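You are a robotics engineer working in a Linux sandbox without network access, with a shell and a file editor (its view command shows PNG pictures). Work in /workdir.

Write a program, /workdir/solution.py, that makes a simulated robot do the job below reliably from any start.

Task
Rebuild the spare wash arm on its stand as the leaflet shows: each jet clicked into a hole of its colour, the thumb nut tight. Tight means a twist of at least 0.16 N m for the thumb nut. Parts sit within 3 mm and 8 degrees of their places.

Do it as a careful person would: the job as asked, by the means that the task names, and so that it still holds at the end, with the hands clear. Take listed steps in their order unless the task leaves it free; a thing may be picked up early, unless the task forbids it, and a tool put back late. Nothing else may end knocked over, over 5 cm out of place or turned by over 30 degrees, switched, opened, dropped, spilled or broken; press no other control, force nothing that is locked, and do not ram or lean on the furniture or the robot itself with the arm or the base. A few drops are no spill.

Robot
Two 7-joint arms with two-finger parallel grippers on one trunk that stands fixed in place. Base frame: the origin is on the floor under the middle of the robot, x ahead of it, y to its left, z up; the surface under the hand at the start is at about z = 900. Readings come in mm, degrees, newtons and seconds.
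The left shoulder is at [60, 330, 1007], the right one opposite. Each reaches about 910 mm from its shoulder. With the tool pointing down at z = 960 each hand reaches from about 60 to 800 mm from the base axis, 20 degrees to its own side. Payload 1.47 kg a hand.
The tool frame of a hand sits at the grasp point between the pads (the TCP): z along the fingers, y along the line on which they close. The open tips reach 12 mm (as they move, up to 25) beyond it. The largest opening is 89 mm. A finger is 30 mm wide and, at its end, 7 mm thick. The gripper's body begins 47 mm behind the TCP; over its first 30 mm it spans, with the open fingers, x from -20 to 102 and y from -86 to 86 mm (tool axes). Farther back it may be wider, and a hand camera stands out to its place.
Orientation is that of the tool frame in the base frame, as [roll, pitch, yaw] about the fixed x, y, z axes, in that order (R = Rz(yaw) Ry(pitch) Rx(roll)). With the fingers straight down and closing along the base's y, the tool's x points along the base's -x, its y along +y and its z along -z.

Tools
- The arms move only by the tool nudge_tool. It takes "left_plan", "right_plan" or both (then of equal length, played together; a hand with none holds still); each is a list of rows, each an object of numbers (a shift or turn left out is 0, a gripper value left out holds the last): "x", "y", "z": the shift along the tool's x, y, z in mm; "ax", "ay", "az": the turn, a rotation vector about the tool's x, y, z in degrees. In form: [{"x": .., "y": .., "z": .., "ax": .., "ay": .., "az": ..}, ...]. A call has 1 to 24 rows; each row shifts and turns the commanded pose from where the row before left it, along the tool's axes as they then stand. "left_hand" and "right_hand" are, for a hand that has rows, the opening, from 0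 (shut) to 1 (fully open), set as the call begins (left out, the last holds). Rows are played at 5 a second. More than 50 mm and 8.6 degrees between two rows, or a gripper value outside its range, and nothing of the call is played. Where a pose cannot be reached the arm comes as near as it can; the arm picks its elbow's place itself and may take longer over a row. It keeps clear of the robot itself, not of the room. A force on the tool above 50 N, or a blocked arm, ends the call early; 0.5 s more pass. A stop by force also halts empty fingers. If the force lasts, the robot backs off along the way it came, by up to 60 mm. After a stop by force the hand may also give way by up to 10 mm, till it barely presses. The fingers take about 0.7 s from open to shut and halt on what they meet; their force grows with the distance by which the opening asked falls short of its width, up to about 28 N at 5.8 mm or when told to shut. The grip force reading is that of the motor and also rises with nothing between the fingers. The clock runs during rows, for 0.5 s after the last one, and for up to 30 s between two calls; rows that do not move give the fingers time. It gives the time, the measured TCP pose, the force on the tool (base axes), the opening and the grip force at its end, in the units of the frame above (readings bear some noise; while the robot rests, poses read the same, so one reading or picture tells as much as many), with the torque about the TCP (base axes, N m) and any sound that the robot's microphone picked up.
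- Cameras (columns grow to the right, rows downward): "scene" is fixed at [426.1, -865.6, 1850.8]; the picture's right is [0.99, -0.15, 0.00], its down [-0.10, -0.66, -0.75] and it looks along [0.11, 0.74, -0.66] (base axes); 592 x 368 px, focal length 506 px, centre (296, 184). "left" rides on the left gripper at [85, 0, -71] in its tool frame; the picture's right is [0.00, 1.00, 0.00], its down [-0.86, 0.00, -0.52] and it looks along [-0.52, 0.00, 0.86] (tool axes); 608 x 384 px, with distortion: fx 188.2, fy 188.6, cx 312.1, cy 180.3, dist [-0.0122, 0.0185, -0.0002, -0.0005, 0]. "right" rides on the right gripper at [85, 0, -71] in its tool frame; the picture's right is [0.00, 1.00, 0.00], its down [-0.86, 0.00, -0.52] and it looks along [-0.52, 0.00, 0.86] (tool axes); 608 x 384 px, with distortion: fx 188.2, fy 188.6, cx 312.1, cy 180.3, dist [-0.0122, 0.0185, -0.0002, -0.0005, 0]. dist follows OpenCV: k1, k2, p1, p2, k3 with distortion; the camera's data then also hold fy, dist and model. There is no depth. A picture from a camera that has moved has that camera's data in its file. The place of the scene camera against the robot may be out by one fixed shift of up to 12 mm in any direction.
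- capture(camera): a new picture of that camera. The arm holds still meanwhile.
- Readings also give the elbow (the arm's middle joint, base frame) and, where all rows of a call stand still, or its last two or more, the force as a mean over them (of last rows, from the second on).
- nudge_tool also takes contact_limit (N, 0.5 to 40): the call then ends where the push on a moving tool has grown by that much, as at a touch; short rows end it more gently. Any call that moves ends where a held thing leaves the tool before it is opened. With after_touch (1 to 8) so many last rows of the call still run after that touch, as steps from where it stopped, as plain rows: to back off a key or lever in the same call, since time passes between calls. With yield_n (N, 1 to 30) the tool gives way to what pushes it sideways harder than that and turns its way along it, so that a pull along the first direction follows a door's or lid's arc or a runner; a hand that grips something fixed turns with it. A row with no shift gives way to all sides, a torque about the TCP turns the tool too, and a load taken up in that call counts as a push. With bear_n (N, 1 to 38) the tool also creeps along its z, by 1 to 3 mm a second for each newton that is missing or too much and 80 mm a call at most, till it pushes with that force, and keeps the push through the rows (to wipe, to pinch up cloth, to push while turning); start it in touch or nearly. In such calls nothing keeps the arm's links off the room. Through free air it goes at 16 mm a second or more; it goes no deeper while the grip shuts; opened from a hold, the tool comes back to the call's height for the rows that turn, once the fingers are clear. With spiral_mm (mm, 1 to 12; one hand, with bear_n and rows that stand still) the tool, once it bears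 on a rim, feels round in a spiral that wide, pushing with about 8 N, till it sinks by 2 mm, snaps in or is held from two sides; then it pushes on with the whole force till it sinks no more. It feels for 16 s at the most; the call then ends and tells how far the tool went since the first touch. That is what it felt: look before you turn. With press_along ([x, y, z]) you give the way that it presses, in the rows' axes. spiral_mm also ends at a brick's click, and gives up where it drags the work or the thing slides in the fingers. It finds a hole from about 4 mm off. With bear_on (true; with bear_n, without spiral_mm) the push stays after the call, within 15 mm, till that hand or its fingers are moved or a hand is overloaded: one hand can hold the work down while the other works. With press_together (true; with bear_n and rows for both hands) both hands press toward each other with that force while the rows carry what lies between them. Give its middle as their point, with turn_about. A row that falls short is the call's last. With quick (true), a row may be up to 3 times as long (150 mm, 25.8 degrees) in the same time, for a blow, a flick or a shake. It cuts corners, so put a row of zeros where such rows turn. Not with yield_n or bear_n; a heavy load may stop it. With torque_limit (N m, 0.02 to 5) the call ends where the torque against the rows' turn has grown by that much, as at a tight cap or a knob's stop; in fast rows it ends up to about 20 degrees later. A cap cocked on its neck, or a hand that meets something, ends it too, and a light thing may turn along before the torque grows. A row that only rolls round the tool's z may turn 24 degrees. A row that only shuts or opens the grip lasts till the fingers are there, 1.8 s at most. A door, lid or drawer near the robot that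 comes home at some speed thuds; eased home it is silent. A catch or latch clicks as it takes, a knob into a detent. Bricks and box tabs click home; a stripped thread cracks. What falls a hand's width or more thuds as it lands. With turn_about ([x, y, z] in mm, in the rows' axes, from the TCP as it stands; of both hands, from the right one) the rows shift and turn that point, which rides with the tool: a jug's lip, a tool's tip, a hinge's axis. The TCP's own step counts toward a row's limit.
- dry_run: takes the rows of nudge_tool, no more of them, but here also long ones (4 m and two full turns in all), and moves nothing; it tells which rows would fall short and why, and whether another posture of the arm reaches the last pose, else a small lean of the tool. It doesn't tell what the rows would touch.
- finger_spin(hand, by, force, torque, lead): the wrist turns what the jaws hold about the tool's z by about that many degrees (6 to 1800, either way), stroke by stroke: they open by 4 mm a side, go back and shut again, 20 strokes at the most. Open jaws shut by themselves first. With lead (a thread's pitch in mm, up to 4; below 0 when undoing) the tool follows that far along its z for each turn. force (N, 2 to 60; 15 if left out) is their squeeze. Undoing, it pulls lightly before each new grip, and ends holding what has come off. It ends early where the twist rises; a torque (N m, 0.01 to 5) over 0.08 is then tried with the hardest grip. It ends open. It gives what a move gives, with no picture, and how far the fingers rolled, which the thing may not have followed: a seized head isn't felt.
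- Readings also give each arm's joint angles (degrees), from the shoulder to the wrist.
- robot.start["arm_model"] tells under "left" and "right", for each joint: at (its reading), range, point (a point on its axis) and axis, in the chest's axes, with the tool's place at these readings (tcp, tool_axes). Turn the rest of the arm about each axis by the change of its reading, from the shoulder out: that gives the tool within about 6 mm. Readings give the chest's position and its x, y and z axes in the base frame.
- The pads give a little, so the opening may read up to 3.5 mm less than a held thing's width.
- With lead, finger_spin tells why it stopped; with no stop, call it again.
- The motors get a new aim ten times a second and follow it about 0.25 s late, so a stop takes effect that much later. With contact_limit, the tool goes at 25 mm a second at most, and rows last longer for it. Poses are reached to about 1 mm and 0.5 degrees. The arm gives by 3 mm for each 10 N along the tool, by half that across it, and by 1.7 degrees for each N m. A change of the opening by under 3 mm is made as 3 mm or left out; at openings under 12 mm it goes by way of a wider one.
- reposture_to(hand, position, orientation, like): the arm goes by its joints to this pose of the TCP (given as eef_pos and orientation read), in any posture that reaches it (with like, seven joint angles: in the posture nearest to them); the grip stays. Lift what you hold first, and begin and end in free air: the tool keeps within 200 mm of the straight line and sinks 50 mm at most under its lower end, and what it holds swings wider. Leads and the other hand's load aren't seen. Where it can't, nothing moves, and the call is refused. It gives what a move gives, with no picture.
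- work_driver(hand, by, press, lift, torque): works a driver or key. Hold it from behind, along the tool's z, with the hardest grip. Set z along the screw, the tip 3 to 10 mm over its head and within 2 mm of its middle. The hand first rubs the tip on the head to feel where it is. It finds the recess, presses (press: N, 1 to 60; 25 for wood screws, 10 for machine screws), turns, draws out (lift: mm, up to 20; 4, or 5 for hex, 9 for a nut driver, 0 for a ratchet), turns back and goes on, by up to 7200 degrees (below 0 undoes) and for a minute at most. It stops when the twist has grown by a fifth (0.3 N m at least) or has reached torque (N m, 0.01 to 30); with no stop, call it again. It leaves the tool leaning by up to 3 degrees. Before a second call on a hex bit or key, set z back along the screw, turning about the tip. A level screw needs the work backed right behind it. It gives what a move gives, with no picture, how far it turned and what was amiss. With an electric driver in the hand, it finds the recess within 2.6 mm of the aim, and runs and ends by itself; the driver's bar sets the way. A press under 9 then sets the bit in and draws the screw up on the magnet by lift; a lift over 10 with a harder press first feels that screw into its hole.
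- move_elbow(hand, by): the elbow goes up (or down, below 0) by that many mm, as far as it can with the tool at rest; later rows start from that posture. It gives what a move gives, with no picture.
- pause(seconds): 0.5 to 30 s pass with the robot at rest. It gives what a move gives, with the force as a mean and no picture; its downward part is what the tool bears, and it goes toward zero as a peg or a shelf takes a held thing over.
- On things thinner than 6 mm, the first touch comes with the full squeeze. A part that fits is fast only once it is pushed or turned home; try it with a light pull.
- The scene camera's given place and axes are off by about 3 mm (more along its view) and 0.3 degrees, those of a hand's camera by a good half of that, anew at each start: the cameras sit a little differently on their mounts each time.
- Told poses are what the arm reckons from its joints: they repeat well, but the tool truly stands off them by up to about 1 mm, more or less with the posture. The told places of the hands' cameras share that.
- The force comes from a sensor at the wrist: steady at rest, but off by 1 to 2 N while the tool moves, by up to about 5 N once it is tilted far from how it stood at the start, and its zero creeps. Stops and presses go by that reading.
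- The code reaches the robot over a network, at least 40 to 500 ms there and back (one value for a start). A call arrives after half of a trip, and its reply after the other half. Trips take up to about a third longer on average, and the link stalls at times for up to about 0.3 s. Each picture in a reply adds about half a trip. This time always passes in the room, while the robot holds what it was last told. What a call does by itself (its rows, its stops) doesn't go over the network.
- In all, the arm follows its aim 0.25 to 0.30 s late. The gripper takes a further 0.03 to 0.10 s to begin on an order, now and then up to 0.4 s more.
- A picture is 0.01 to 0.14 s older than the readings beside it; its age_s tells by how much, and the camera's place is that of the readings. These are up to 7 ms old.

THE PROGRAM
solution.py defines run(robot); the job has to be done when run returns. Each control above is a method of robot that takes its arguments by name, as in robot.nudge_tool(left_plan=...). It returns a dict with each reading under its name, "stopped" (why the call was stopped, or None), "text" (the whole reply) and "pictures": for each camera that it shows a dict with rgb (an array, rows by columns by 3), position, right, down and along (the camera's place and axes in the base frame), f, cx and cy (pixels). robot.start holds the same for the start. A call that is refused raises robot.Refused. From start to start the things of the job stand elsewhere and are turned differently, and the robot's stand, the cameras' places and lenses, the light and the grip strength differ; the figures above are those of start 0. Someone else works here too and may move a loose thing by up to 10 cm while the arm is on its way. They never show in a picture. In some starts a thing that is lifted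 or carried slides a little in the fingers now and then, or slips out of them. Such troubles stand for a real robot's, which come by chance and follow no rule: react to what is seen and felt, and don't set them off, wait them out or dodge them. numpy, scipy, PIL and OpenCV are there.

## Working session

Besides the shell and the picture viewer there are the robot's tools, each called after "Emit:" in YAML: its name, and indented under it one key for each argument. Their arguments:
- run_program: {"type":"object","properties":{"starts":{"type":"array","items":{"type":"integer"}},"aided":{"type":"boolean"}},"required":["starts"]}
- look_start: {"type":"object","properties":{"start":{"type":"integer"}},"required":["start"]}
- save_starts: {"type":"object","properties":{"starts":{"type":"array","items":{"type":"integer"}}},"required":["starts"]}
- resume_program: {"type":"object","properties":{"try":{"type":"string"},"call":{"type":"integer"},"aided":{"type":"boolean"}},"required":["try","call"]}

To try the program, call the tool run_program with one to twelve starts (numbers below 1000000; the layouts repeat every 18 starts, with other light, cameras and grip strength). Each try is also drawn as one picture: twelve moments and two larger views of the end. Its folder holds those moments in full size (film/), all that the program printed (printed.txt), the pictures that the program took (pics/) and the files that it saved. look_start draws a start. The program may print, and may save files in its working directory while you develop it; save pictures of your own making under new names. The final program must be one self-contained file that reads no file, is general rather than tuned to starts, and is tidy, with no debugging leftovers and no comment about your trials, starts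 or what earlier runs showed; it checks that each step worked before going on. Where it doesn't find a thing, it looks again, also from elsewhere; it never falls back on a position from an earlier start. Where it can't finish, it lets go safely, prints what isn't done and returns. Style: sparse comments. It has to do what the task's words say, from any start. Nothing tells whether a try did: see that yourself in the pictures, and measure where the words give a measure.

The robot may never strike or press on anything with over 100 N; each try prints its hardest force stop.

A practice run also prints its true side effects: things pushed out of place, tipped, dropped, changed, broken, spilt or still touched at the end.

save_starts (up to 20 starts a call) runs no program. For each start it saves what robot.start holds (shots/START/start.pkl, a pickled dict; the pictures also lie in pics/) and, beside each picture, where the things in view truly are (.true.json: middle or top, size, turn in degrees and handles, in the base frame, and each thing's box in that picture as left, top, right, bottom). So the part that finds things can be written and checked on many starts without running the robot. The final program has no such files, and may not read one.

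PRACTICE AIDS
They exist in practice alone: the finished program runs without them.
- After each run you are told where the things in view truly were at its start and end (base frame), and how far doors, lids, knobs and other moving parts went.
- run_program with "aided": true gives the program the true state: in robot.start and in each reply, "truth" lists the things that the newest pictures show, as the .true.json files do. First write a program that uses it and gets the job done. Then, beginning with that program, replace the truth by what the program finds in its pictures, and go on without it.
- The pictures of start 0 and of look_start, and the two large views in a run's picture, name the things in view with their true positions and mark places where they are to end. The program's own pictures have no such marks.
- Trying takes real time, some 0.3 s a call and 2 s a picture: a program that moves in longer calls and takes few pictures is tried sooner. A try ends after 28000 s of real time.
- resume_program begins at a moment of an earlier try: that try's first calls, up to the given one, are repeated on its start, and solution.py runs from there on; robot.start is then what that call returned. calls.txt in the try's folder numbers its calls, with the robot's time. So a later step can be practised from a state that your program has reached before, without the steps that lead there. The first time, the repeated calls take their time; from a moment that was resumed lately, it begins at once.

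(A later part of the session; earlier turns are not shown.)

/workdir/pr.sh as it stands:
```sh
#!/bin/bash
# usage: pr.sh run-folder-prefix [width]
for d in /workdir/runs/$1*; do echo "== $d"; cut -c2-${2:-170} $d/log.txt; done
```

```bash
cd /workdir && cat src/f_jets.py
```

```text
Hold = namedtuple('Hold', 'head axis')
Grasp = namedtuple('Grasp', 'point axes centre width')
JET_WIDTH, JET_LENGTH, JET_PLAY, JET_RELEASE = 18, 25, 10, 25
FINGERTIP = reach(JET_WIDTH)
PAD_SPOTS = np.array(list(product(np.arange(-12.5, 13, 1.25), [0], FINGERTIP - np.arange(1.6, 8.6, .8))))
ROCK = np.radians(3.5)


def plumb(lean):
    """The downward direction in the frame of a tool with that lean."""
    return -tool(0, lean)[2]


def lean_of(down):
    return float(np.degrees(np.arctan2(-down[0], down[2])))


def overhang(heads, down):
    """How far the fingers reach below a point between them."""
    return 15 * abs(down[0]) + FINGERTIP * down[2] - heads @ down


def laying_lean(axis):
    """The lean at which a held jet lies about level."""
    return 0. if abs(axis[1]) > .5 else float(np.clip(wrap(lean_of(axis) - 90, 180), -30, 55))


def pad_margin(points):
    return np.minimum(15 - abs(points[..., 0]), FINGERTIP - points[..., 2])


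def head_grasps(jet, direct):
    """Ways across the head, to set the jet in a hole or else to lay it down, with a worth for each pad spot."""
    side = unit(np.cross(jet.axis, UP + [1e-3, 0, 0]))
    frame = np.array([np.cross(jet.axis, side), side, -jet.axis]).T
    for lean in (15, 30, 45, 60, 70, 75, 80, 85) if direct else (*range(-135, -29, 15), *range(45, 151, 15)):
        line = PAD_SPOTS[:, None] + np.linspace(-3.8, HEAD, 8)[:, None] * plumb(lean)
        worth = np.clip(pad_margin(line) / 3.5, 0, 1).mean(1)
        if direct:
            below = overhang(PAD_SPOTS, plumb(lean))
            worth = np.where(below > 11, 0, worth - .02 * np.maximum(below - 7.5, 0) - abs(lean - 35) / 250)
        else:
            worth -= .015 * np.maximum(overhang(PAD_SPOTS, plumb(laying_lean(plumb(lean)))) - 9, 0)
        for roll in range(0, 360, 15):
            yield Grasp(None, frame @ tool(roll, lean), jet.head, JET_WIDTH), worth


def lengthwise_grasps(jet):
    """Ways from end to end, or across a slanting head's edges, for a jet whose sides are hemmed in."""
    level, slope = unit(at(jet.axis, 0)), abs(jet.axis[2])
    for flip, lean in product((-90, 90), (0, -15, 15, -30, 30)):
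        axes = tool(azimuth(level) + flip, lean)
        if slope < .4:
            for tilt in (np.degrees(np.cross(level, jet.axis)), np.zeros(3))[:1 + (0 < slope < .25)]:
                yield (Grasp(None, turn(tilt) @ axes, jet.head + (TIP - HEAD) / 2 * jet.axis, JET_LENGTH),
                       .8 * np.clip((pad_margin(PAD_SPOTS) + 1) / 6, 0, 1))
        elif slope < .95:
            yield Grasp(None, axes, jet.head, JET_WIDTH + 4), .6 * np.clip(pad_margin(PAD_SPOTS) / 6, 0, 1)


def held_blob(view, colour, head, scene):
    """The pixels of a held jet; between the fingers its side is often too dark to show colour."""
    blob = Blob(view, colour, head, 27)
    slot = abs((blob.eye + blob.rays * norm(head - blob.eye) - view.tcp) @ view.axes[:, 1]) < 7
    level = view.rgb.max(2)[blob.where]
    backdrop = np.percentile(level[slot & (blob.cover < .2)], 60)
    cap = cv2.morphologyEx(view.cover(colour), cv2.MORPH_CLOSE, np.ones((9, 9), np.uint8))[blob.where]
    dark = np.clip((.8 - level / backdrop) / .35, 0, 1) * (cap < blob.cover + .3)
    if scene.block is not None:
        for z in (scene.table, scene.table + TRAY_RIM):
            slot &= abs(scene.block.outside(blob.level(z)) - 10) > 17
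    blob.weight = blob.weight * np.where(dark > blob.cover + .2, .6 * slot, 1)
    blob.cover = np.maximum(blob.cover, dark)
    for z in (scene.bar_top - BAR_TOP, scene.bar_top, scene.bar_top + 14):
        blob.ignore(scene.bar.outside(blob.level(z)) < 0)
    return blob


def held_jet(view, colour, hold, scene):
    """The jet's present seat in the fingers, where it may have slid."""
    head, axis = view.tcp + view.axes @ hold.head, view.axes @ hold.axis
    blobs = [held_blob(view, colour, head, scene)]
    fits = [fit_jet(blobs, lambda p: (head + view.axes @ p, axis), -slid * view.axes[2], [1., 1.5, 1.])
            for slid in (0, 3, 6, 9)]
    score, seen, _ = max(fits, key=lambda fit: fit[0] - .01 * norm(fit[1] - head))
    note('in hand', score, (seen - head) @ view.axes, 0)  #D
    truth('jet', seen, axis=axis)  #D
    return Hold((seen - view.tcp) @ view.axes, hold.axis) if score > .55 else hold


class JetFinder(Hub):
    """Keeping track of the mounted arm and the jets."""

    def seated_jet(self, view, offset, play=5):
        """The head of a jet that the picture shows upright in that hole, or None."""
        head = self.scene.hole(offset) + (HEAD + 1) * UP
        blob = Blob(view, HOLES[offset], head, 17 + play)
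        blob.ignore((view.free[blob.where] < 1) & (blob.cover < .5))
        bodies = JET_BODIES[0], ((HEAD, 12), (HEAD + 1, 12))
        score, seen, _ = fit_jet([blob], lambda p: (at(p, head[2]), -UP), head[:2], .3, bodies)
        note('sits', offset, score, seen - head)  #D
        return seen if score > .62 and apart(seen, head) < play else None

    def sits(self, view, offset):
        return bool(view and self.see_bar(view)) and self.seated_jet(view, offset) is not None

    def search_jets(self, colour):
        """Survey the bench again, further afield and under the arm until a jet of that colour shows."""
        scene = self.scene
        views = [self.find_bar_again(self.use(self.right))]
        for hand, places, swing in ((self.right, SURVEY, 0), (self.right, WIDER_SURVEY, 0),
                                    (self.right, SURVEY, 1), (self.left, SURVEY, 0), (self.left, WIDER_SURVEY, 0)):
            if swing:
                self.turn_bar(76 if scene.bar.angle > 96 else 116)
                views = []
            views += self.survey(hand, places)
            self.list_jets(views)
            if any(jet.colour == colour for jet in scene.jets):
                return
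        raise Trouble(f'no {colour} jet is found')

    def study(self, hand, jet):
        """Measure a loose jet from close by; tells whether it is still there."""
        scene, views = self.scene, []
        for angle in (0, 180, 270, 90, 225, 315):
            eye = jet.head + 70 * heading(angle) + 170 * UP
            sight = jet.head + np.linspace(.22, .45, 4)[:, None] * (eye - jet.head)
            if len(views) < 2 and scene.bar.outside(sight).min() > 14:
                views += filter(None, [self.overlook(hand, eye)])
        seen = views and self.measure_jet(views, jet.colour, jet.head)
        if not seen or norm(seen.head - jet.head) > 22:
            return False
        jet.head, jet.axis, jet.racked = seen.head, seen.axis, seen.racked
        truth('jet', jet.head, axis=jet.axis)  #D
        return True

    def see_jet(self, view, jet):
        """Correct the jet's place from a picture taken just over it; tells whether it is still there."""
        blob = Blob(view, jet.colour, jet.head + 3 * jet.axis)
        blob.ignore((view.free[blob.where] < 1) & (blob.cover < .5))
        if self.scene.block is not None and self.scene.block.outside(jet.head) > 0:
            blob.ignore((self.scene.block.outside(blob.level(self.scene.table + BLOCK_TOP)) < 0) & (blob.cover < .5))
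        score, head, axis = fit_jet([blob], lambda p: (jet.head + [*p[:2], 0], turn(5 * p[2] * UP) @ jet.axis),
                                    np.zeros(3), [.2, .2, 1.5], JET_BODIES[:1] if jet.racked else JET_BODIES)
        note('over jet', score, head - jet.head)  #D
        if score < .6 or apart(head, jet.head) > 6:
            return False
        jet.head, jet.axis = head, axis
        truth('jet', jet.head, axis=jet.axis)  #D
        return True

    def turn_bar(self, angle):
        """Swing the mounted arm with a finger on each side of it."""
        hand, scene = self.use(self.left), self.scene
        self.find_bar_again(hand)
        for offset, flip in product((115, 155, 75), (180, 0)):
            axes = tool(scene.bar.angle + flip)
            point = scene.hole(offset) + (reach(50) - 12) * UP
            if self.try_travel(hand, point + 45 * UP, axes, 50):
                break
        else:
            raise Trouble('the arm cannot be turned')
        hand.feel(point)
        hand.grip(2 * BAR_HALF[1] + 5)
        steps = np.linspace(0, angle - scene.bar.angle, int(abs(angle - scene.bar.angle) / 2) + 2)
        hand.play(rows_of([turned(hand.pose, scene.stand, step) for step in steps]) + [{}] * 4, contact_limit=5)
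        scene.bar = Box(scene.stand, (azimuth(hand.axes[:, 0])) % 180, BAR_HALF)
        hand.grip(50)
        hand.rise(point[2] + 45)
        self.find_bar_again(hand)


class JetPlanner(JetFinder):
    """Choosing how to take a jet and how to bring it to a hole."""

    def __init__(self, robot):
        super().__init__(robot)
        self.tried = []

    def ranked(self, hand, jet, options, daring):
        """The grasps that keep the gripper clear of everything, best first; daring ones may brush a rim."""
        scene, queue = self.scene, []
        tried = [axes for head, axes in self.tried if norm(head - jet.head) < 8]
        for index, (grasp, worth) in enumerate(options):
            axes = grasp.axes
            if axes[2, 2] < -.45 and abs(axes[2, 1]) < .55 and hand.chain.in_reach(jet.head, axes):
                wring = wrap(azimuth(np.cross(UP, axes[:, 1])) - hand.bearing(jet.head))
                cost = (wring / 200) ** 2 + abs(axes[2, 1]) + scene.overreach((jet.head, axes)) / 100
                cost += .3 * sum(np.trace(axes.T @ other) > 2.85 for other in tried)
                heappush(queue, (cost - worth.max(), index, grasp, worth))
        while queue:
            cost, index, grasp, worth = heappop(queue)
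            if grasp.point is not None:
                yield grasp
                continue
            good = np.flatnonzero(worth > .3)
            poses = [(grasp.centre - grasp.axes @ spot, grasp.axes) for spot in PAD_SPOTS[good]]
            balls = np.r_[gripper_balls(grasp.width + JET_PLAY), gripper_balls(grasp.width)[:40]]
            if poses and (clear := scene.clearance(poses, balls, jet, 1.5 - daring / 2) > .5 - daring).any():
                left = np.where(clear, worth[good] - .3 * (scene.clearance(poses, balls, jet, 3.5) < .5), -9)
                grasp = grasp._replace(point=poses[left.argmax()][0])
                heappush(queue, (cost + worth.max() - left.max(), index, grasp, worth))

    def first_feasible(self, hand, jet, options, then, daring=0):
        """The best grasp that the arm can reach and for which then(state, hold) finds a sequel."""
        scene = self.scene
        for grasp in islice(self.ranked(hand, jet, options, daring), 40):
            above = grasp.point + 30 * UP, grasp.axes
            there = scene.route(hand, self.state(hand), above, gripper_balls(grasp.width + JET_PLAY))
            if there and hand.chain.follow(there[1][1], [(grasp.point, grasp.axes)], scene.table) is not None:
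                if then(there[1], Hold((jet.head - grasp.point) @ grasp.axes, jet.axis @ grasp.axes)):
                    note('grasp', jet.colour, jet.head, grasp.width, 'yaw', azimuth(np.cross(UP, grasp.axes[:, 1])), 'lean', lean_of(-grasp.axes[2]), lean_of(jet.axis @ grasp.axes), (jet.head - grasp.point) @ grasp.axes)  #D
                    return grasp

    def look_pose(self, hole, axes, hold):
        """A pose from which the camera sees the hole just past the fingertips."""
        point = hole + 38 * UP - axes @ hold.head
        eye, corner = point + axes @ CAMERA, point + axes @ [15, 0, FINGERTIP]
        sighted = eye + (corner - eye) * (eye[2] - hole[2]) / (eye[2] - corner[2])
        return point + hole - sighted - 20 * unit(at(axes[:, 0] + axes[:, 2], 0)), axes

    def plan_insertion(self, hand, state, hold, offsets):
        """A free hole and the tool's axes for setting the held jet in it."""
        scene, lean = self.scene, lean_of(hold.axis)
        balls, square = gripper_balls(JET_RELEASE), scene.bar.angle - 90
        seated, yaws = max(HEAD, overhang(hold.head, hold.axis)) + 1, square + np.arange(-75, 76, 15)
        for offset in sorted(offsets, key=lambda o: o * -hand.out):
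            hole = scene.hole(offset)
            heights = 38, seated, seated - abs(offset) * ROCK - 2
            for yaw in sorted(yaws, key=lambda y: abs(y - square) + .8 * abs(y - hand.bearing(hole))):
                axes = tool(yaw, lean)
                look = self.look_pose(hole, axes, hold)
                over, low, sunk = [(hole + height * UP - axes @ hold.head, axes) for height in heights]
                if (not hand.chain.in_reach(over[0] + 10 * UP, axes) or scene.overreach(over) > 10
                        or scene.clearance([*between(look, over, 12), low], balls, slack=3).min() < .5
                        or scene.clearance([sunk], gripper_balls(JET_WIDTH), ARM)[0] < 4):
                    continue
                there = scene.route(hand, state, look, balls)
                if there and hand.chain.follow(there[1][1], [*between(look, over), sunk], scene.table) is not None:
                    return offset, yaw

    def plan_laying(self, hand, state, hold):
        """The pose that lays the held jet on a free spot, its stem toward the robot."""
        scene, lean = self.scene, laying_lean(hold.axis)
        balls = gripper_balls(JET_LENGTH + JET_PLAY)
        height = max(9, overhang(hold.head, plumb(lean)))
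        for spot in self.free_spots(hand, (390, 420, 450, 480), range(0, 360 * hand.out, 30 * hand.out))[:8]:
            def cost(yaw):
                again = azimuth(tool(yaw, lean) @ -hold.axis)
                return wrap(yaw - hand.bearing(spot)) ** 2 + 2 * wrap(again - hand.bearing(spot)) ** 2

            for yaw in sorted(range(-180, 180, 15), key=cost)[:8]:
                axes = tool(yaw, lean)
                low = spot + (height + 1) * UP - axes @ hold.head, axes
                clear = scene.clearance([low], balls, slack=8)[0] > .5
                there = clear and scene.route(hand, state, (low[0] + 25 * UP, axes), balls)
                if there and hand.chain.follow(there[1][1], [low], scene.table) is not None:
                    return low


class Job(JetPlanner):
    """Setting the jets and pressing them home."""

    def __init__(self, robot):
        super().__init__(robot)
        self.clicked, self.misses, self.borne = set(), [], []

    def take(self, hand, jet, grasp):
        """Lift the jet; gives its seat in the fingers, or None."""
        axes, opening, planned = grasp.axes, grasp.width + JET_PLAY, jet.head
        self.tried.append((jet.head, axes))
        self.travel(hand, grasp.point + 30 * UP, axes, opening)
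        if not self.see_jet(hand.look(), jet):
            return None
        point = grasp.point + jet.head - planned
        hand.settle(point + 14 * UP, axes, .5, contact_limit=3)
        blocked = hand.feel(point, axes, 3, 3) and hand.point[2] > point[2] + 2
        if not blocked:
            hand.settle(point, axes, .5, contact_limit=3)
            hand.grip(0)
        note('took', blocked, hand.point - point, hand.opening, hand.read('contact_force'))  #D
        if blocked or abs(hand.opening + 1.5 - grasp.width) > (3.5 if grasp.width == JET_WIDTH else 12):
            hand.grip(opening)
            hand.rise(point[2] + 30)
            return None
        head = (jet.head - hand.point) @ hand.axes
        head[1] = (planned - grasp.centre) @ axes[:, 1]
        hold = Hold(head, jet.axis @ axes)
        hand.carry([jet.head, jet.head + 10 * jet.axis], 9)
        self.scene.jets.remove(jet)
        hand.rise(point[2] + 32)
        self.check_hold(hand)
        return hold

    def lay_down(self, hand, colour, hold):
        plan = self.plan_laying(hand, self.state(hand), hold)
        if not plan:
            self.unwind(hand)
            plan = self.plan_laying(hand, self.state(hand), hold)
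        if not plan:
            raise Trouble('there is no room to lay a jet down')
        point, axes = plan
        self.travel(hand, point + 25 * UP, axes)
        hand.feel(point - 4 * UP, axes, 3, 3)
        self.scene.jets.append(Jet(colour, at(hand.point + axes @ hold.head, self.scene.table + 9), axes @ hold.axis))
        hand.grip(hand.opening + 14)
        hand.rise(point[2] + 40)

    def relocate(self, hand, jet, daring=0):
        """Lay an awkward jet where it is easy to take; tells whether there was a way to try."""
        grasps = [*head_grasps(jet, False), *lengthwise_grasps(jet)]
        grasp = self.first_feasible(hand, jet, grasps, lambda *held: self.plan_laying(hand, *held), daring)
        hold = grasp and self.take(hand, jet, grasp)
        if hold:
            self.lay_down(hand, jet.colour, hold)
        elif grasp:
            self.lose(jet)
        return bool(grasp)

    def lose(self, jet):
        note('LOST', jet.colour, jet.head)  #D
        self.misses.append(jet.head)
        self.search_jets(jet.colour)

    def sight_hole(self, hand, colour, hold, offset, yaw):
        """See the held jet and its hole in one picture."""
        for _ in range(3):
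            self.travel(hand, *self.look_pose(self.scene.hole(offset), tool(yaw, lean_of(hold.axis)), hold))
            view, expected = hand.look(), self.scene.hole(offset)
            hold = held_jet(view, colour, hold, self.scene)
            found = self.see_bar(view, view.tcp + view.axes @ hold.head)
            if not found:
                self.find_bar_again(hand)
            elif apart(self.scene.hole(offset), expected) < 10:
                hole = found[0] + offset * found[1]
                ring = colour_ring(view, hole, colour, 3)
                note('hole', offset, hole, None if ring is None else ring - hole)  #D
                return hold, hole if ring is None else ring
        raise Trouble(f'a {colour} hole is not seen')

    def insert(self, hand, colour, hold, offsets):
        """Set the held jet in one of these holes, or lay it down again."""
        for ahead in (0, 0, 2, -2):
            plan = overhang(hold.head, hold.axis) < 14 and self.plan_insertion(hand, self.state(hand), hold, offsets)
            if not plan:
                break
            offset, yaw = plan
            hold, hole = self.sight_hole(hand, colour, hold, offset, yaw)
            axes, sink = tool(yaw, lean_of(hold.axis)), abs(offset) * ROCK
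            seated = max(HEAD + 1, overhang(hold.head, hold.axis))
            base = hole - axes @ hold.head + ahead * heading(yaw)
            hand.move(base + 36 * UP, axes, 20, contact_limit=5)
            hand.settle(base + (TIP + 4) * UP, axes, .35, contact_limit=3)
            for force in (3, 6):
                hand.feel(base + (seated - sink - 3) * UP, axes, force, 2)
                self.check_hold(hand)
                height = hand.point[2] - base[2] + .05 * (abs(offset) - 45)
                note('insert', offset, 'yaw', yaw, 'seated', seated, height, hand.point - base, hand.read('contact_force'))  #D
                if height < seated + 1.5:
                    break
            if height < TIP - 3.5:
                return self.release(hand, hold, offset, base[2] + seated)
            hand.rise(base[2] + 38)
        self.lay_down(hand, colour, hold)

    def release(self, hand, hold, offset, level):
        scene, axes = self.scene, hand.axes
        hand.move(at(hand.point, level), stride=3)
        hand.grip(JET_RELEASE)
        scene.filled.add(offset)
        if self.link.snaps > len(self.clicked):
            self.clicked.add(offset)
        hand.rise(level + 30)
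        self.travel(hand, *self.look_pose(scene.hole(offset), axes, hold))
        if not self.sits(hand.look(), offset) and not self.inspect(hand, offset):
            scene.filled.remove(offset)
            raise Slipped('a jet did not stay in its hole')

    def inspect(self, hand, offset):
        """Look straight down on a hole; tells whether a jet sits in it."""
        self.find_bar_again(hand)
        return self.sits(self.overlook(hand, self.scene.hole(offset) + [-20, 0, 185]), offset)

    def drag(self, hand, jet):
        """Straddle a jet that lies against a rim and draw it into the open; tells whether there was a way."""
        scene, start = self.scene, at(jet.head, self.scene.table + TRAY_RIM + 1.5 + FINGERTIP)

        def room(angle, distance):
            return scene.room(start + distance * heading(angle), jet)

        def cost(angle):
            return 15 * abs(heading(angle) @ jet.axis) - room(angle, 35) - room(angle, 15)

        for angle in sorted(range(0, 360, 15), key=cost):
            for yaw in sorted((angle - 90, angle + 90), key=lambda y: abs(wrap(y - hand.bearing(start)))):
                axes, shift = tool(yaw), 35 * heading(angle)
                sweep = between((start, axes), (start + shift, axes), 6)
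                if (room(angle, 8) > room(angle, 0) + 2 and jet.head[2] < scene.table + 12
                        and scene.clearance(sweep, gripper_balls(28), jet, 1).min() > .5
                        and self.try_travel(hand, start + 30 * UP, axes, 28)):
                    note('drag', jet.colour, jet.head, angle)  #D
                    if not self.see_jet(hand.look(), jet):
                        self.lose(jet)
                        return True
                    hand.settle(at(jet.head, start[2] + 10), axes, contact_limit=3)
                    hand.feel(at(jet.head, start[2] - .5), axes, 3, 2)
                    hand.grip(JET_WIDTH + 2)
                    hand.feel(hand.point + shift, axes, 6, 3)
                    jet.head = at(hand.point, jet.head[2])
                    hand.grip(30)
                    hand.rise(start[2] + 30)
                    return True
        return False

    def make_room(self, hand, jet):
        """Free a jet that cannot be taken: turn the arm away, drag the jet out or move a neighbour."""
        scene = self.scene
        self.misses.append(jet.head)
        angle = self.roomy_angle([jet])
        if abs(angle - scene.bar.angle) > 6 and scene.bar.outside(jet.head) < 70:
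            return self.turn_bar(angle)
        if self.drag(hand, jet):
            return None
        others = [other for other in scene.jets if other is not jet and not other.racked]
        for other in sorted(others, key=lambda j: norm(j.head - jet.head)):
            if norm(other.head - jet.head) < 60 and self.study(hand, other):
                if self.relocate(hand, other) or self.drag(hand, other):
                    return None
        if any(self.relocate(hand, jet, daring) for daring in (1, 2, 3)):
            return None
        if scene.bar.outside(jet.head) < 130:
            self.turn_bar(76 if scene.bar.angle > 96 else 116)
        self.unwind(self.use(hand))

    def bring_jet(self, colour, offsets):
        """One step toward a jet of this colour in one of these holes."""
        jets = [jet for jet in self.scene.jets if jet.colour == colour]
        if not jets:
            return self.search_jets(colour)
        jet = min(jets, key=lambda j: (sum(norm(j.head - miss) < 15 for miss in self.misses) // 2, j.racked))
        hand = self.use(self.left if jet.head[1] > 150 else self.right)
        if abs(hand.read('joint angles')[2]) > 25:
            self.unwind(hand)
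        if not jet.racked and not self.study(hand, jet):
            return self.lose(jet)
        grasp = self.first_feasible(hand, jet, head_grasps(jet, True),
                                    lambda state, hold: self.plan_insertion(hand, state, hold, offsets))
        if grasp:
            hold = self.take(hand, jet, grasp)
            return self.insert(hand, colour, hold, offsets) if hold else self.lose(jet)
        if jet.racked or not self.relocate(hand, jet):
            self.make_room(hand, jet)

    def hover(self, hand, offset):
        """Bring shut fingertips over a jet; gives the tool's height at which they meet it."""
        scene = self.scene
        head = scene.hole(offset) + (HEAD + 1) * UP
        for lean, swing in sorted(product((0, 10, 20, 30), range(-90, 91, 30)), key=lambda o: o[0] + abs(o[1]) / 10):
            axes = tool(hand.bearing(head) + swing, lean)
            point = head + HEAD * UP - axes @ [-15 * (lean > 0), 0, reach(0)]
            if (scene.clearance([(point - (abs(offset) * ROCK + 2) * UP, axes)], gripper_balls(0), ARM, 4)[0] > 3
                    and hand.chain.in_reach(point + 45 * UP, axes) and self.try_travel(hand, point + 30 * UP, axes, 0)):
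                seen = self.seated_jet(hand.look(), offset, 10)
                return None if seen is None else (point + seen - head, axes)

    def press(self, offsets):
        """Click these jets home; a pair is pressed at once so that the stand cannot tip."""
        hands = [self.left if offset > 0 else self.right for offset in offsets]
        if len(hands) == 1:
            self.use(hands[0])
        poses = [self.hover(hand, offset) for hand, offset in zip(hands, offsets)]
        if all(poses):
            for hand, (point, axes) in zip(hands, poses):
                hand.settle(point + 4 * UP, axes, .7, contact_limit=3)
            wanted = len(self.clicked.union(offsets))
            lowest, push = self.bear(hands, 44, lambda: self.link.snaps >= wanted)
            sunk = np.mean([point[2] - low[2] for low, (point, _) in zip(lowest, poses)])
            note('pressed', offsets, self.link.snaps, wanted, sunk)  #D
            for hand, (point, _) in zip(hands, poses):
                hand.rise(point[2] + 30)
            # A jet that is down and bears the whole push time after time is home, even unheard.
            self.borne += [offsets] * bool(push > 37 and -1 < sunk < 5 + abs(sum(offsets)) * ROCK)
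            if self.link.snaps >= wanted or self.borne.count(offsets) > 2:
                self.link.snaps = wanted
                return self.clicked.update(offsets)
        for hand, offset in zip(hands, offsets):
            if not self.inspect(self.use(hand), offset):
                self.scene.filled.remove(offset)

    def fit_jets(self, colour):
        holes = [offset for offset in HOLES if HOLES[offset] == colour]
        for _ in range(12 * len(holes)):
            empty = [offset for offset in holes if offset not in self.scene.filled]
            loose = [offset for offset in holes if offset not in self.clicked]
            try:
                if empty:
                    self.bring_jet(colour, empty)
                elif loose:
                    self.press(loose[:1] if colour == 'blue' else holes)
                else:
                    return
            except Slipped:
                note('SLIPPED')  #D
                self.search_jets(colour)
        raise Trouble(f'a {colour} jet does not go in')

    def rebuild(self):
        self.get_bearings()
        for part in (RING, ARM, BUSH, ROSE, NUT):
            dump(self)  #D
            self.mount(part)
        dump(self)  #D
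        self.link.snaps = 0
        self.search_jets(COLOURS[0])
        for colour in COLOURS:
            self.fit_jets(colour)
            dump(self)  #D

    def left_to_do(self):
        return ([part.name for part in (RING, ARM, BUSH, ROSE, NUT) if part not in self.scene.mounted]
                + [f'{colour} jet' for offset, colour in HOLES.items() if offset not in self.clicked])

    def stand_down(self, hand):
        """Put back what the hand holds, let go and withdraw."""
        scene = self.scene
        on_spindle = apart(hand.point, scene.stand) < 30 and hand.point[2] < scene.table + SPINDLE_TOP + 22
        if len(hand.load) and not on_spindle:
            try:
                self.put_back(hand)
            except Trouble:
                hand.feel(at(hand.point, scene.table + 10))
        if len(hand.load):
            hand.grip(hand.opening + 12)
        if norm(hand.point - hand.rest[0]) > 20:
            hand.rise(scene.table + 170)
            self.park(hand)


def run(robot):
    job = Job(robot)
    try:
        job.rebuild()
    except (Trouble, robot.Refused) as trouble:
        print(f'Stopped, as {trouble}. Not done: {", ".join(job.left_to_do())}.')
    for hand in (job.left, job.right):
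        try:
            job.stand_down(hand)
        except (Trouble, robot.Refused) as trouble:
            print(f'The {hand.side} hand is not parked: {trouble}.')
```

```bash
cd /workdir && ./pr.sh 028_start138 220 | awk '$1>=170 && $1<=420' | head -150
```

```text
170 t250 plan rinse rose 35.18 10 -27.69
174 t255    err rinse rose [ 0.5 -0.7]
182 t266 stays 0.58
182 t266 in hand rinse rose [ 0.2 -0.2 0. ]
182 t266    err rinse rose [-0.4 0.1] dz -0.09 tilt 0
185 t272 lowered rinse rose True 89.8 [-0.2 0.4 0.7]
187 t275 plan thumb nut 6.78 0 -27.68
191 t279    err thumb nut [ 1.4 -0.3]
204 t295 stays 0.52
204 t295 in hand thumb nut [ 0.1 -0.1 0. ]
204 t295    err thumb nut [ 0.8 -0.5] dz 0.1 tilt 0
212 t303 lowered thumb nut True 114.1 [ 0.3 -0.2 -0.7]
213 t305 stroke 161 161 None [0. 0. 0.] [-1. 1. 2.]
218 t316 stroke 299 460 None [0. 0. 0.] [0.8 2.3 0.5]
227 t331 stroke 299 759 None [-0.1 -0.2 0. ] [-1.4 2.9 0. ]
231 t342 stroke 322 1081 None [ 0.1 -0.  0. ] [0.5 2.3 0.3]
237 t353 stroke 299 1380 None [-0.1 -0.1 0. ] [-0.1 1.8 0.1]
245 t367 stroke 299 1679 None [ 0. -0. 0.] [0.1 1.4 0.1]
252 t383 stroke 310 1989 None [ 0. -0. 0.] [ 0.3 2.7 -0.1]
259 t401 stroke 315.6 2304.6 stopped in row 8 (left hand): the torque grew by the amount asked; the commanded pose is now the measured one [ 0. -0.1 -0.2] [-0.4 1.4 -0.3]
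264 t408 twist 0.19
265 t409 twist 0.17
266 t410 twist 0.22
267 t412 twist 0.27
268 t413 twist 0.29
275 t427 bar 6.76 [0.6 0.4 0. ] 120.14 0.0
281 t435 jets [bR bR bR bL yL yR rL rR]
287 t442    err jet [ 0.6 -0.5 0.1] tilt 90 90
287 t442 grasp blue [ 613.3 -121.8 909.1] 18 yaw 52.26 lean -0.0 90.0 [-5. -0. 21.]
290 t447 over jet 0.93 [0.5 0.5 0. ]
290 t447    err jet [ 1.1 -0.  0.1] tilt 90 90
304 t462 took False [ 0.4 -0.6 -0.2] 18.0 [-0.9 0.6 -0.2]
315 t478    err jet [0.8 0.5 0.1] tilt 90 90
315 t478 grasp blue [419. -88.5 909.1] 18 yaw 30.37 lean -10.0 80.0 [-5. -0. 20.2]
318 t482 over jet 0.84 [0.4 0.2 0. ]
318 t482    err jet [1.2 0.7 0.1] tilt 90 90
329 t494 took False [ 0.1 0.7 -0.4] 17.7 [-0.5 0.6 -1.3]
333 t500 in hand 0.93 [-0. -0.3 0.5] 0
333 t500    err jet [ 0.4 -0.3 0.4] tilt 0 1
333 t500 bar 3.1 [-0.8 0.  0. ] 120.2 0.0
333 t500 hole -95 [634.8 -28.1 974.1] [-0.1 0.  0. ]
341 t513 insert -95 yaw 75.14 seated 10.15 11.43 [ 0.8 -0.  8.9] [-1.3 0.2 1.2]
347 t520 bar 2.67 [-0.1 0.  0. ] 120.52 0.0
347 t520 sits -95 0.87 [-0.1 -0.6 0. ]
347 t520 unwind right [ 609.1 -126.2 1020.4] [ 30.2  16.9 -34.7 116.8  96.8  80.7 -129. ]
349 t524 unwound [ 15.2 -29.5  1.1 124.1  0.4 70.4  1. ]
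349 t524 grasp blue [ 553.3 -298.9 926.6] 18 yaw -0.0 lean 30.0 30.0 [-10. -0. 21.]
352 t528 over jet 0.9 [-1. -0.1 0. ]
352 t528    err jet [ 0.3 0. -0.4] tilt 0 0
360 t537 took False [-0.1 -0. -0.4] 18.0 [-2.3 0.9 1.4]
364 t542 in hand 0.74 [-0. -0. 0.] 0
364 t542    err jet [-0.1 0.2 -0.5] tilt 0 1
364 t542 bar 7.25 [0.1 0.1 0. ] 120.52 -0.12
364 t542 hole -55 [615.  6.8 974.2] [ 0.1 -0.3 0. ]
372 t552 insert -55 yaw 30.52 seated 7.5 15.48 [ 1.3 -0.3 15. ] [-2.2 0.4 1.8]
373 t554 insert -55 yaw 30.52 seated 7.5 7.68 [ 0.2 -0.  7.2] [-2.1 0.2 2.5]
379 t560 bar 7.27 [-0.1 -0.4 0. ] 121.38 -0.12
379 t560 sits -55 0.96 [ 0.1 -0.3 0. ]
379 t560 grasp blue [ 508.1 -301.  926.6] 18 yaw -0.0 lean 30.0 30.0 [-10. -0. 21.]
382 t564 over jet 0.9 [-0.9 0.  0. ]
382 t564    err jet [ 0.2 0. -0.4] tilt 0 0
388 t572 took False [-0.3 -0. -0.3] 18.0 [-2.  0.9 2.1]
392 t578 in hand 0.76 [0.3 0.2 0.2] 0
392 t578    err jet [ 0.3 0.1 -0.3] tilt 0 1
392 t578 bar 6.8 [ 0.1 -0.1 0. ] 121.38 0.0
392 t578 hole 55 [558.4 100.7 974.1] [0. 0. 0.]
400 t589 insert 55 yaw 31.38 seated 7.5 7.72 [0.1 0.2 7.2] [-1.6 0.4 2.2]
406 t595 bar 6.81 [-0.1 0.5 0. ] 121.74 -0.12
406 t595 sits 55 0.96 [ 0.1 -0.2 0. ]
406 t595 grasp blue [ 640.9 -238.5 926.6] 18 yaw 15.0 lean 30.0 30.0 [-10. -0. 21.]
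411 t602 over jet 0.9 [-1.2 -0.9 0. ]
411 t602    err jet [-0.3 -0.4 -0.4] tilt 0 0
419 t612 took False [-0.3 0.1 0.5] 17.7 [-2.3 0.7 1.3]
```

```bash
cd /workdir && cat src/a_base.py src/d_arm.py | head -700
```

```text
"""Rebuild the spare wash arm: ring, arm, bush, rose and nut go on the stand, then the jets."""
from collections import namedtuple
from contextlib import suppress
from heapq import heappop, heappush
from itertools import islice, product

import cv2
import numpy as np
from scipy.optimize import least_squares, minimize
from scipy.spatial.transform import Rotation

# Lengths are in mm, angles in degrees; heights of parts count from the table.
Part = namedtuple('Part', 'name radius thick height bore seat')
RING = Part('bearing ring', 19, 12, 12, 6.5, 40)
ARM = Part('wash arm', 26, 26, 26, 10.5, 52)
BUSH = Part('hub bush', 19, 12, 32, 6.5, 58)
ROSE = Part('rinse rose', 27, 14, 14, 6.3, 90)
NUT = Part('thumb nut', 17, 18, 18, 5.5, 105)
TABLE = 900.
SPINDLE_TOP, BASE_RADIUS, BASE_TOP, PITCH = 119, 69.5, 14, 1.5
BAR_HALF, BAR_TOP = np.array([195., 16.]), 22
HOLES = {-175: 'red', -135: 'yellow', -95: 'blue', -55: 'blue',
         55: 'blue', 95: 'blue', 135: 'yellow', 175: 'red'}
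COLOURS = ('blue', 'yellow', 'red')
BLOCK_HALF, BLOCK_TOP = np.array([82.6, 50.2]), 20
JET_TRAY_HALF, PARTS_TRAY_HALF, TRAY_RIM, TRAY_FLOOR = (95, 70), (95, 85), 12, 4
# A jet is two convex bodies, each a list of (offset from the head's centre toward the tip, radius).
JET_BODIES = (((-6.5, 7), (-3.8, 9), (6.5, 9)), ((6.5, 5), (15, 5), (18.5, 3)))
HEAD, TIP = 6.5, 18.5
UP = np.array([0., 0., 1.])


class Trouble(Exception):
    """A step could not be done."""


def norm(v):
    return float(np.linalg.norm(v))


def unit(v):
    return np.asarray(v, float) / max(norm(v), 1e-9)


def turn(vector):
    return cv2.Rodrigues(np.radians(np.asarray(vector, float)))[0]


def turn_of(matrix):
    return np.degrees(Rotation.from_matrix(matrix).as_rotvec())


def heading(angle):
    return np.array([np.cos(np.radians(angle)), np.sin(np.radians(angle)), 0.])


def azimuth(v):
    return float(np.degrees(np.arctan2(v[1], v[0])))


def wrap(angle, period=360):
    return (angle + period / 2) % period - period / 2


def at(point, z):
    return np.array([point[0], point[1], z], float)


def apart(a, b):
    return float(np.hypot(a[0] - b[0], a[1] - b[1]))


def tool(yaw, lean=0.):
    """Fingers down with the camera toward yaw, then leant so that they point that way."""
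    return turn([0, 0, yaw]) @ turn([0, -lean, 0]) @ np.diag([1., -1., -1.])


def reach(opening):
    """How far the fingertips stand beyond the TCP."""
    return float(np.interp(opening, [0, 14, 28, 40, 53, 71, 89], [24.5, 25.1, 24.9, 23.9, 22, 17.9, 12]))


def outline(opening):
    """Half width of the gripper at distances behind the fingertips."""
    half = opening / 2
    return (0, half + 7.5), (38, half + 9), (55, half + 24), (70, half + 42)


class Chain:
    """The arm's kinematics, used to foresee which paths it can follow."""

    def __init__(self, start, side):
        model = start['arm_model'][side]
        chest, origin = np.array(start['chest axes'], float).T, np.array(start['chest position'], float)
        self.zero, self.limits = np.array(model['at'], float), np.array(model['range'], float)
        self.points = np.array(model['point']) @ chest.T + origin
        self.axes = np.array([unit(chest @ axis) for axis in model['axis']])
        self.tcp = chest @ model['tcp'] + origin
        self.tool = Rotation.from_matrix(chest @ np.array(model['tool_axes']).T).as_matrix()
        self.shoulder = self.points[0]

    def forward(self, joints):
        rotation, shift, points, axes = np.eye(3), np.zeros(3), [], []
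        for point, axis, angle in zip(self.points, self.axes, joints - self.zero):
            points.append(rotation @ point + shift)
            axes.append(rotation @ axis)
            rotation = rotation @ turn(axis * angle)
            shift = points[-1] - rotation @ point
        return rotation @ self.tcp + shift, rotation @ self.tool, np.array(points), np.array(axes)

    def in_reach(self, point, axes):
        flange = point - 247 * axes[:, 2] - self.shoulder
        along = flange @ axes[:, 2]
        return 190 < np.hypot(np.sqrt(max(flange @ flange - along ** 2, 0)) - 76, along) < 634

    def solve(self, joints, point, axes):
        for _ in range(10):
            tcp, rotation, points, hinges = self.forward(joints)
            error = np.r_[point - tcp, 200 * cv2.Rodrigues(axes @ rotation.T)[0][:, 0]]
            if abs(error).max() < .7:
                return joints, points
            jacobian = np.vstack([np.cross(hinges, tcp - points).T, 200 * hinges.T])
            step = jacobian.T @ np.linalg.solve(jacobian @ jacobian.T + 25 * np.eye(6), error)
            joints = joints + np.degrees(step) * min(1, .3 / abs(step).max())
        return None, None

    def follow(self, joints, poses, table):
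        """Joint angles at the end of these poses, or None where the arm would be strained, whipped or low."""
        margin = min(5, self.margin(joints) - 1)
        twists = np.maximum([50, 115], abs(joints[[2, 4]]) + 8)
        for pose in poses:
            before, (joints, points) = joints, self.solve(joints, *pose)
            if (joints is None or self.margin(joints) < margin or (abs(joints[[2, 4]]) > twists).any()
                    or abs(joints - before)[:6].max() > 20 or norm(points[4] - self.shoulder) > 641
                    or points[3, 2] < table + 150 or points[4, 2] < table + 115):
                return None
        return joints

    def margin(self, joints):
        return min((joints - self.limits[:, 0]).min(), (self.limits[:, 1] - joints).min())


def between(start, goal, stride=45., long_way=False):
    """Poses along a straight line, short enough for one row each."""
    change = start[1].T @ goal[1]
    swing = np.cross(UP, change[:, 2])
    swing = unit(swing) * np.degrees(np.arctan2(norm(swing), change[2, 2]))
    roll = azimuth((turn(-swing) @ change)[:, 0])
    if long_way:
        roll -= np.copysign(360, roll)
    count = int(max(1, np.ceil(norm(goal[0] - start[0]) / stride), np.ceil(np.hypot(norm(swing), roll) / 8)))
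    return [(start[0] + (goal[0] - start[0]) * f, start[1] @ turn(swing * f) @ turn(UP * roll * f))
            for f in np.linspace(0, 1, count + 1)]


def rows_of(poses):
    return [dict(zip(('x', 'y', 'z', 'ax', 'ay', 'az'), map(float, [*a.T @ (q - p), *turn_of(a.T @ b)])))
            for (p, a), (q, b) in zip(poses, poses[1:])]


def gripper_balls(opening):
    """The gripper as rows of x, y, z and radius in the tool frame."""
    tip, half = reach(opening), opening / 2
    balls = [(x, side * y, tip - back, 0) for side in (-1, 1) for x in (-15, -7.5, 0, 7.5, 15)
             for y in (half, half + 7.5) for back in (0, 8)]
    balls += [(x, side * (half + 4), tip - back, 6) for side in (-1, 1) for x in (-10, 0, 10) for back in (17, 26, 35)]
    balls += [(x, side * (half + out), tip - back, 12) for side in (-1, 1) for x in (-8, 8)
              for back, out in ((46, 5), (58, 16), (72, 31))]
    balls += [(x, y * (half + 28), -62, 17) for x in (-5, 15) for y in np.linspace(-1, 1, 7)]
    balls += [(x, y, -70, 22) for x in (40, 62, 84) for y in (-18, 0, 18)]
    balls += [(0, y, -110, 45) for y in (-35, 0, 35)] + [(55, 0, -105, 42)]
    balls += [(0, 0, z, 58) for z in (-150, -195, -240)]
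    return np.array(balls, float)


class Link:
    """Calls the robot and keeps its latest readings."""

    def __init__(self, robot):
        self.robot, self.last, self.snaps = robot, dict(robot.start), 0

    def call(self, name, **arguments):
        reply = getattr(self.robot, name)(**arguments)
        self.last.update(reply)
        for line in reply['text'].splitlines():
            if line.startswith('heard'):
                self.snaps += line.count('snap')
        trace(self, name, arguments, reply)  #D
        return reply


class Hand:
    def __init__(self, link, side):
        self.link, self.side, self.out = link, side, 1 if side == 'left' else -1
        self.chain = Chain(link.robot.start, side)
        self.fix, self.table = np.zeros(6), TABLE
        self.load, self.origin = np.zeros((0, 4)), None
        self.rest = np.array([340., 470 * self.out, 1150]), tool(25 * self.out, 10)
        self.ready = np.array([430., 220 * self.out, 1120]), tool(-15 * self.out, 15)

    def read(self, name):
        return np.array(self.link.last[f'{self.side}_{name}'], float)

    @property
    def point(self):
        return self.read('eef_pos')

    @property
    def axes(self):
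        return Rotation.from_euler('xyz', self.read('orientation'), degrees=True).as_matrix()

    @property
    def pose(self):
        return self.point, self.axes

    @property
    def opening(self):
        return float(self.read('opening'))

    def bearing(self, point):
        return azimuth(point - self.chain.shoulder)

    def play(self, rows, opening=None, **options):
        """Play rows; gives the reason for a stop, or None."""
        if opening is not None:
            options[f'{self.side}_hand'] = float(np.clip(opening / 89, 0, 1))
        for first in range(0, len(rows), 24):
            stop = self.link.call('nudge_tool', **{f'{self.side}_plan': rows[first:first + 24]}, **options)['stopped']
            if stop:
                return stop

    def move(self, point, axes=None, stride=45., long_way=False, **options):
        goal = point, self.axes if axes is None else axes
        return self.play(rows_of(between(self.pose, goal, stride, long_way)), **options)

    def settle(self, point, axes=None, within=.4, **options):
        """Repeat a short move until the joints' slack is taken up."""
        axes = self.axes if axes is None else axes
        for _ in range(6):
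            if norm((self.point - point) * [1, 1, .6]) < within and norm(turn_of(self.axes.T @ axes)) < 1:
                return None
            stop = self.move(point, axes, 20, **options)
            if stop:
                return stop

    def feel(self, point, axes=None, force=4, stride=5):
        """Move gently; tells whether something was touched on the way."""
        return bool(self.move(point, axes, stride, contact_limit=force))

    def rise(self, z):
        """Straight up to that height, also out of a press."""
        goal, axes = at(self.point, z), self.axes
        for _ in range(5):
            if self.point[2] > z - 2:
                break
            self.move(goal, axes, 12 if z - self.point[2] < 45 else 25)

    def grip(self, opening):
        self.play([{}] * (4 if abs(self.opening - opening) > 25 else 3), opening)
        if opening:
            self.load = np.zeros((0, 4))

    def carry(self, points, radius):
        points = (np.array(points) - self.point) @ self.axes
        self.load, self.origin = np.c_[points, np.full(len(points), radius)], self.pose

    def force(self):
        self.link.call('pause', seconds=.5)
        return self.read('mean force')

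    def look(self):
        self.link.call('pause', seconds=.5)
        picture = self.link.call('capture', camera=self.side)['pictures'][self.side]
        keep(self, picture)  #D
        return View(picture, *self.pose, self.opening, self.fix)


class Jet:
    def __init__(self, colour, head, axis, racked=False):
        self.colour, self.head, self.axis, self.racked = colour, head, axis, racked


class Scene:
    """What is known to stand on the table, and paths round it."""

    def __init__(self, table):
        self.table = table
        self.stand = self.bar = self.block = self.parts_tray = None
        self.parts, self.mounted, self.jets, self.filled = {}, [], [], set()

    @property
    def bar_top(self):
        return self.table + BAR_TOP + (ARM.seat if ARM in self.mounted else 0)

    def hole(self, offset):
        return self.bar.point((offset, 0), self.bar_top)

    def floor(self, point):
        """Height of what lies under a loose thing."""
        if self.block is not None and self.block.outside(point) < 0:
            return self.table + BLOCK_TOP
        if self.parts_tray is not None and self.parts_tray.outside(point) < 0:
            return self.table + TRAY_FLOOR
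        return self.table + (BASE_TOP if apart(point, self.stand) < BASE_RADIUS else 0)

    def solids(self, but=None):
        """Upright prisms as (box, rounding, top)."""
        def post(point, radius, top):
            return Box(point, 0, (0, 0)), radius, top

        def rim(box, half):
            return [(Box(box.point(side * np.eye(2)[k] * (half[k] - 2), 0), box.angle + 90 * k, (0, half[1 - k] - 2)),
                     2, self.table + TRAY_RIM) for side in (-1, 1) for k in (0, 1)]

        table, solids = self.table, []
        if self.stand is not None:
            solids += [post(self.stand, 70, table + BASE_TOP), post(self.stand, 16, table + RING.seat),
                       post(self.stand, 9, table + SPINDLE_TOP)]
            solids += [post(self.stand, part.radius, table + part.seat + part.height) for part in self.mounted]
        if self.bar is not None and but is not ARM:
            solids += [(self.bar, 0, self.bar_top), post(self.bar.centre, ARM.radius, self.bar_top + 4)]
            solids += [post(self.hole(offset), 9, self.bar_top + 15) for offset in self.filled]
        if self.block is not None:
            solids += [(self.block, 0, table + BLOCK_TOP)] + rim(self.block, JET_TRAY_HALF)
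        if self.parts_tray is not None:
            solids += [(self.parts_tray, 0, table + TRAY_FLOOR)] + rim(self.parts_tray, PARTS_TRAY_HALF)
        solids += [post(top, part.radius, top[2]) for part, top in self.parts.items() if part is not but]
        for jet in self.jets:
            if jet is not but:
                for offset, radius in ((-2, 9), (2, 9), (14, 5)):
                    point = jet.head + offset * jet.axis
                    solids.append(post(point, radius, point[2] + (4.5 if jet.racked else radius)))
        return solids

    def room(self, points, but=None):
        """Level distance to the nearest thing."""
        return np.min([box.outside(points) - rounding for box, rounding, _ in self.solids(but)], 0)

    def clearance(self, poses, balls, but=None, slack=0.):
        """Least gap for each pose; slack widens all things sideways."""
        points = np.array([point + balls[:, :3] @ axes.T for point, axes in poses])
        gaps, radii = points[..., 2] - self.table, balls[:, 3]
        middles, bottoms = points.mean(0), points[..., 2].min(0) - radii
        spreads = np.linalg.norm(points - middles, axis=2).max(0) + radii
        for box, rounding, top in self.solids(but):
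            near = (bottoms < top + 15) & (box.outside(middles) - spreads < rounding + slack + 15)
            if near.any():
                side, above = box.outside(points[:, near]) - rounding - slack, points[:, near, 2] - top
                gap = np.hypot(np.maximum(side, 0), np.maximum(above, 0)) + np.minimum(np.maximum(side, above), 0)
                gaps[:, near] = np.minimum(gaps[:, near], gap)
        return np.minimum((gaps - radii).min(1), 15)

    def overreach(self, pose):
        """How far the camera goes past the stand, toward the leaflet that leans behind it."""
        camera = pose[0] + pose[1] @ [102, 0, -62]
        return max(0., camera[0] - self.stand[0] - 90 - .6 * (camera[2] - self.table))

    def path(self, hand, state, stops, balls, but=None):
        """Legs through these poses and the state at the end, or None."""
        (pose, joints), legs = state, []
        ends = self.clearance([pose, stops[-1]], balls, but)
        for index, stop in enumerate(stops):
            need = min(12, ends[0] - 1 if index == 0 else 12, ends[1] - 1 if index == len(stops) - 1 else 12)
            if not hand.chain.in_reach(*stop):
                return None
            for long_way in (False, True):
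                after = hand.chain.follow(joints, between(pose, stop, long_way=long_way)[1:], self.table)
                if after is not None:
                    break
            if after is None or self.clearance(between(pose, stop, 14, long_way), balls, but).min() < need:
                return None
            legs.append((stop, long_way))
            pose, joints = stop, after
        return legs, (pose, joints)

    def route(self, hand, state, goal, balls, but=None):
        """The simplest path that keeps clear: straight, over the top, or by way of the ready pose."""
        def raised(pose, z):
            point = at(pose[0], max(z, pose[0][2]))
            for _ in range(12):
                if hand.chain.in_reach(point, pose[1]):
                    break
                point = point - 10 * heading(hand.bearing(point))
            return point, pose[1]

        start, table = state[0], self.table
        if not hand.chain.in_reach(*goal):
            return None
        low, high = max(start[0][2], goal[0][2], table + 125), table + 205
        for stops in ([], [raised(start, low), raised(goal, low)], [raised(start, high), raised(goal, high)],
                      [raised(start, high), hand.ready, raised(goal, high)]):
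            stops = [s for s in stops if norm(s[0] - start[0]) > 1 and norm(s[0] - goal[0]) > 1]
            found = self.path(hand, state, stops + [goal], balls, but)
            if found:
                return found
```

```bash
cd /workdir && ./pr.sh 028_start138 220 | awk '$1>=419 && $1<=492'; ls runs 2>/dev/null | tail -3; cat pr.sh; ls -d */028_start138* 028_start138* 2>/dev/null
```

```text
419 t612 took False [-0.3 0.1 0.5] 17.7 [-2.3 0.7 1.3]
424 t618 in hand 0.81 [ 0.3 -0.1 0.5] 0
424 t618    err jet [0.7 0.3 0.2] tilt 0 0
424 t618 bar 5.6 [ 0.5 -0.1 0. ] 121.74 -0.12
424 t618 hole 95 [537.4 134.8 973.9] [ 0.1 -0.  0. ]
432 t629 insert 95 yaw 31.74 seated 7.5 8.66 [-0.2 0.2 6.2] [-2.  0.4 1.8]
438 t635 bar 5.67 [ 0.3 -0.6 0. ] 122.1 -0.28
438 t635 sits 95 0.97 [ 0.2 -0.2 0. ]
443 t641 sits -95 0.92 [0.5 0. 0. ]
450 t652    > nudge_tool  [heard: snap]
450 t652 bear [12.6] [20.] [9.5] [[-2.  0.4]]
451 t654 pressed [-95] 1 1 5.93
455 t657 sits -55 0.91 [0.2 1.3 0. ]
463 t668    > nudge_tool  [heard: snap]
463 t668 bear [15.9] [20.] [7.5] [[-1.4 -1.8]]
464 t670 pressed [-55] 2 2 3.53
475 t686 bar 4.48 [-0.5 0.6 0. ] 120.88 0.12
479 t691 bar 5.89 [0.8 0.4 0. ] 120.4 0.0
479 t691 sits 55 0.96 [-0.3 0.  0. ]
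482 t695 bar 6.28 [0. 0.1 0. ] 120.44 -0.12
485 t699 bar 5.77 [-0.5 -0.  0. ] 120.5 -0.12
485 t699 sits 55 0.96 [ 0.1 -0.1 0. ]
488 t702 bar 6.27 [0. 0.3 0. ] 120.44 -0.12
491 t706 bar 5.84 [-0.1 -0.1 0. ] 120.44 0.0
491 t706 sits 55 0.96 [-0.1 0.  0. ]
028_start149
028_start152
028_start153
#!/bin/bash
# usage: pr.sh run-folder-prefix [width]
for d in /workdir/runs/$1*; do echo "== $d"; cut -c2-${2:-170} $d/log.txt; done
runs/028_start138
```

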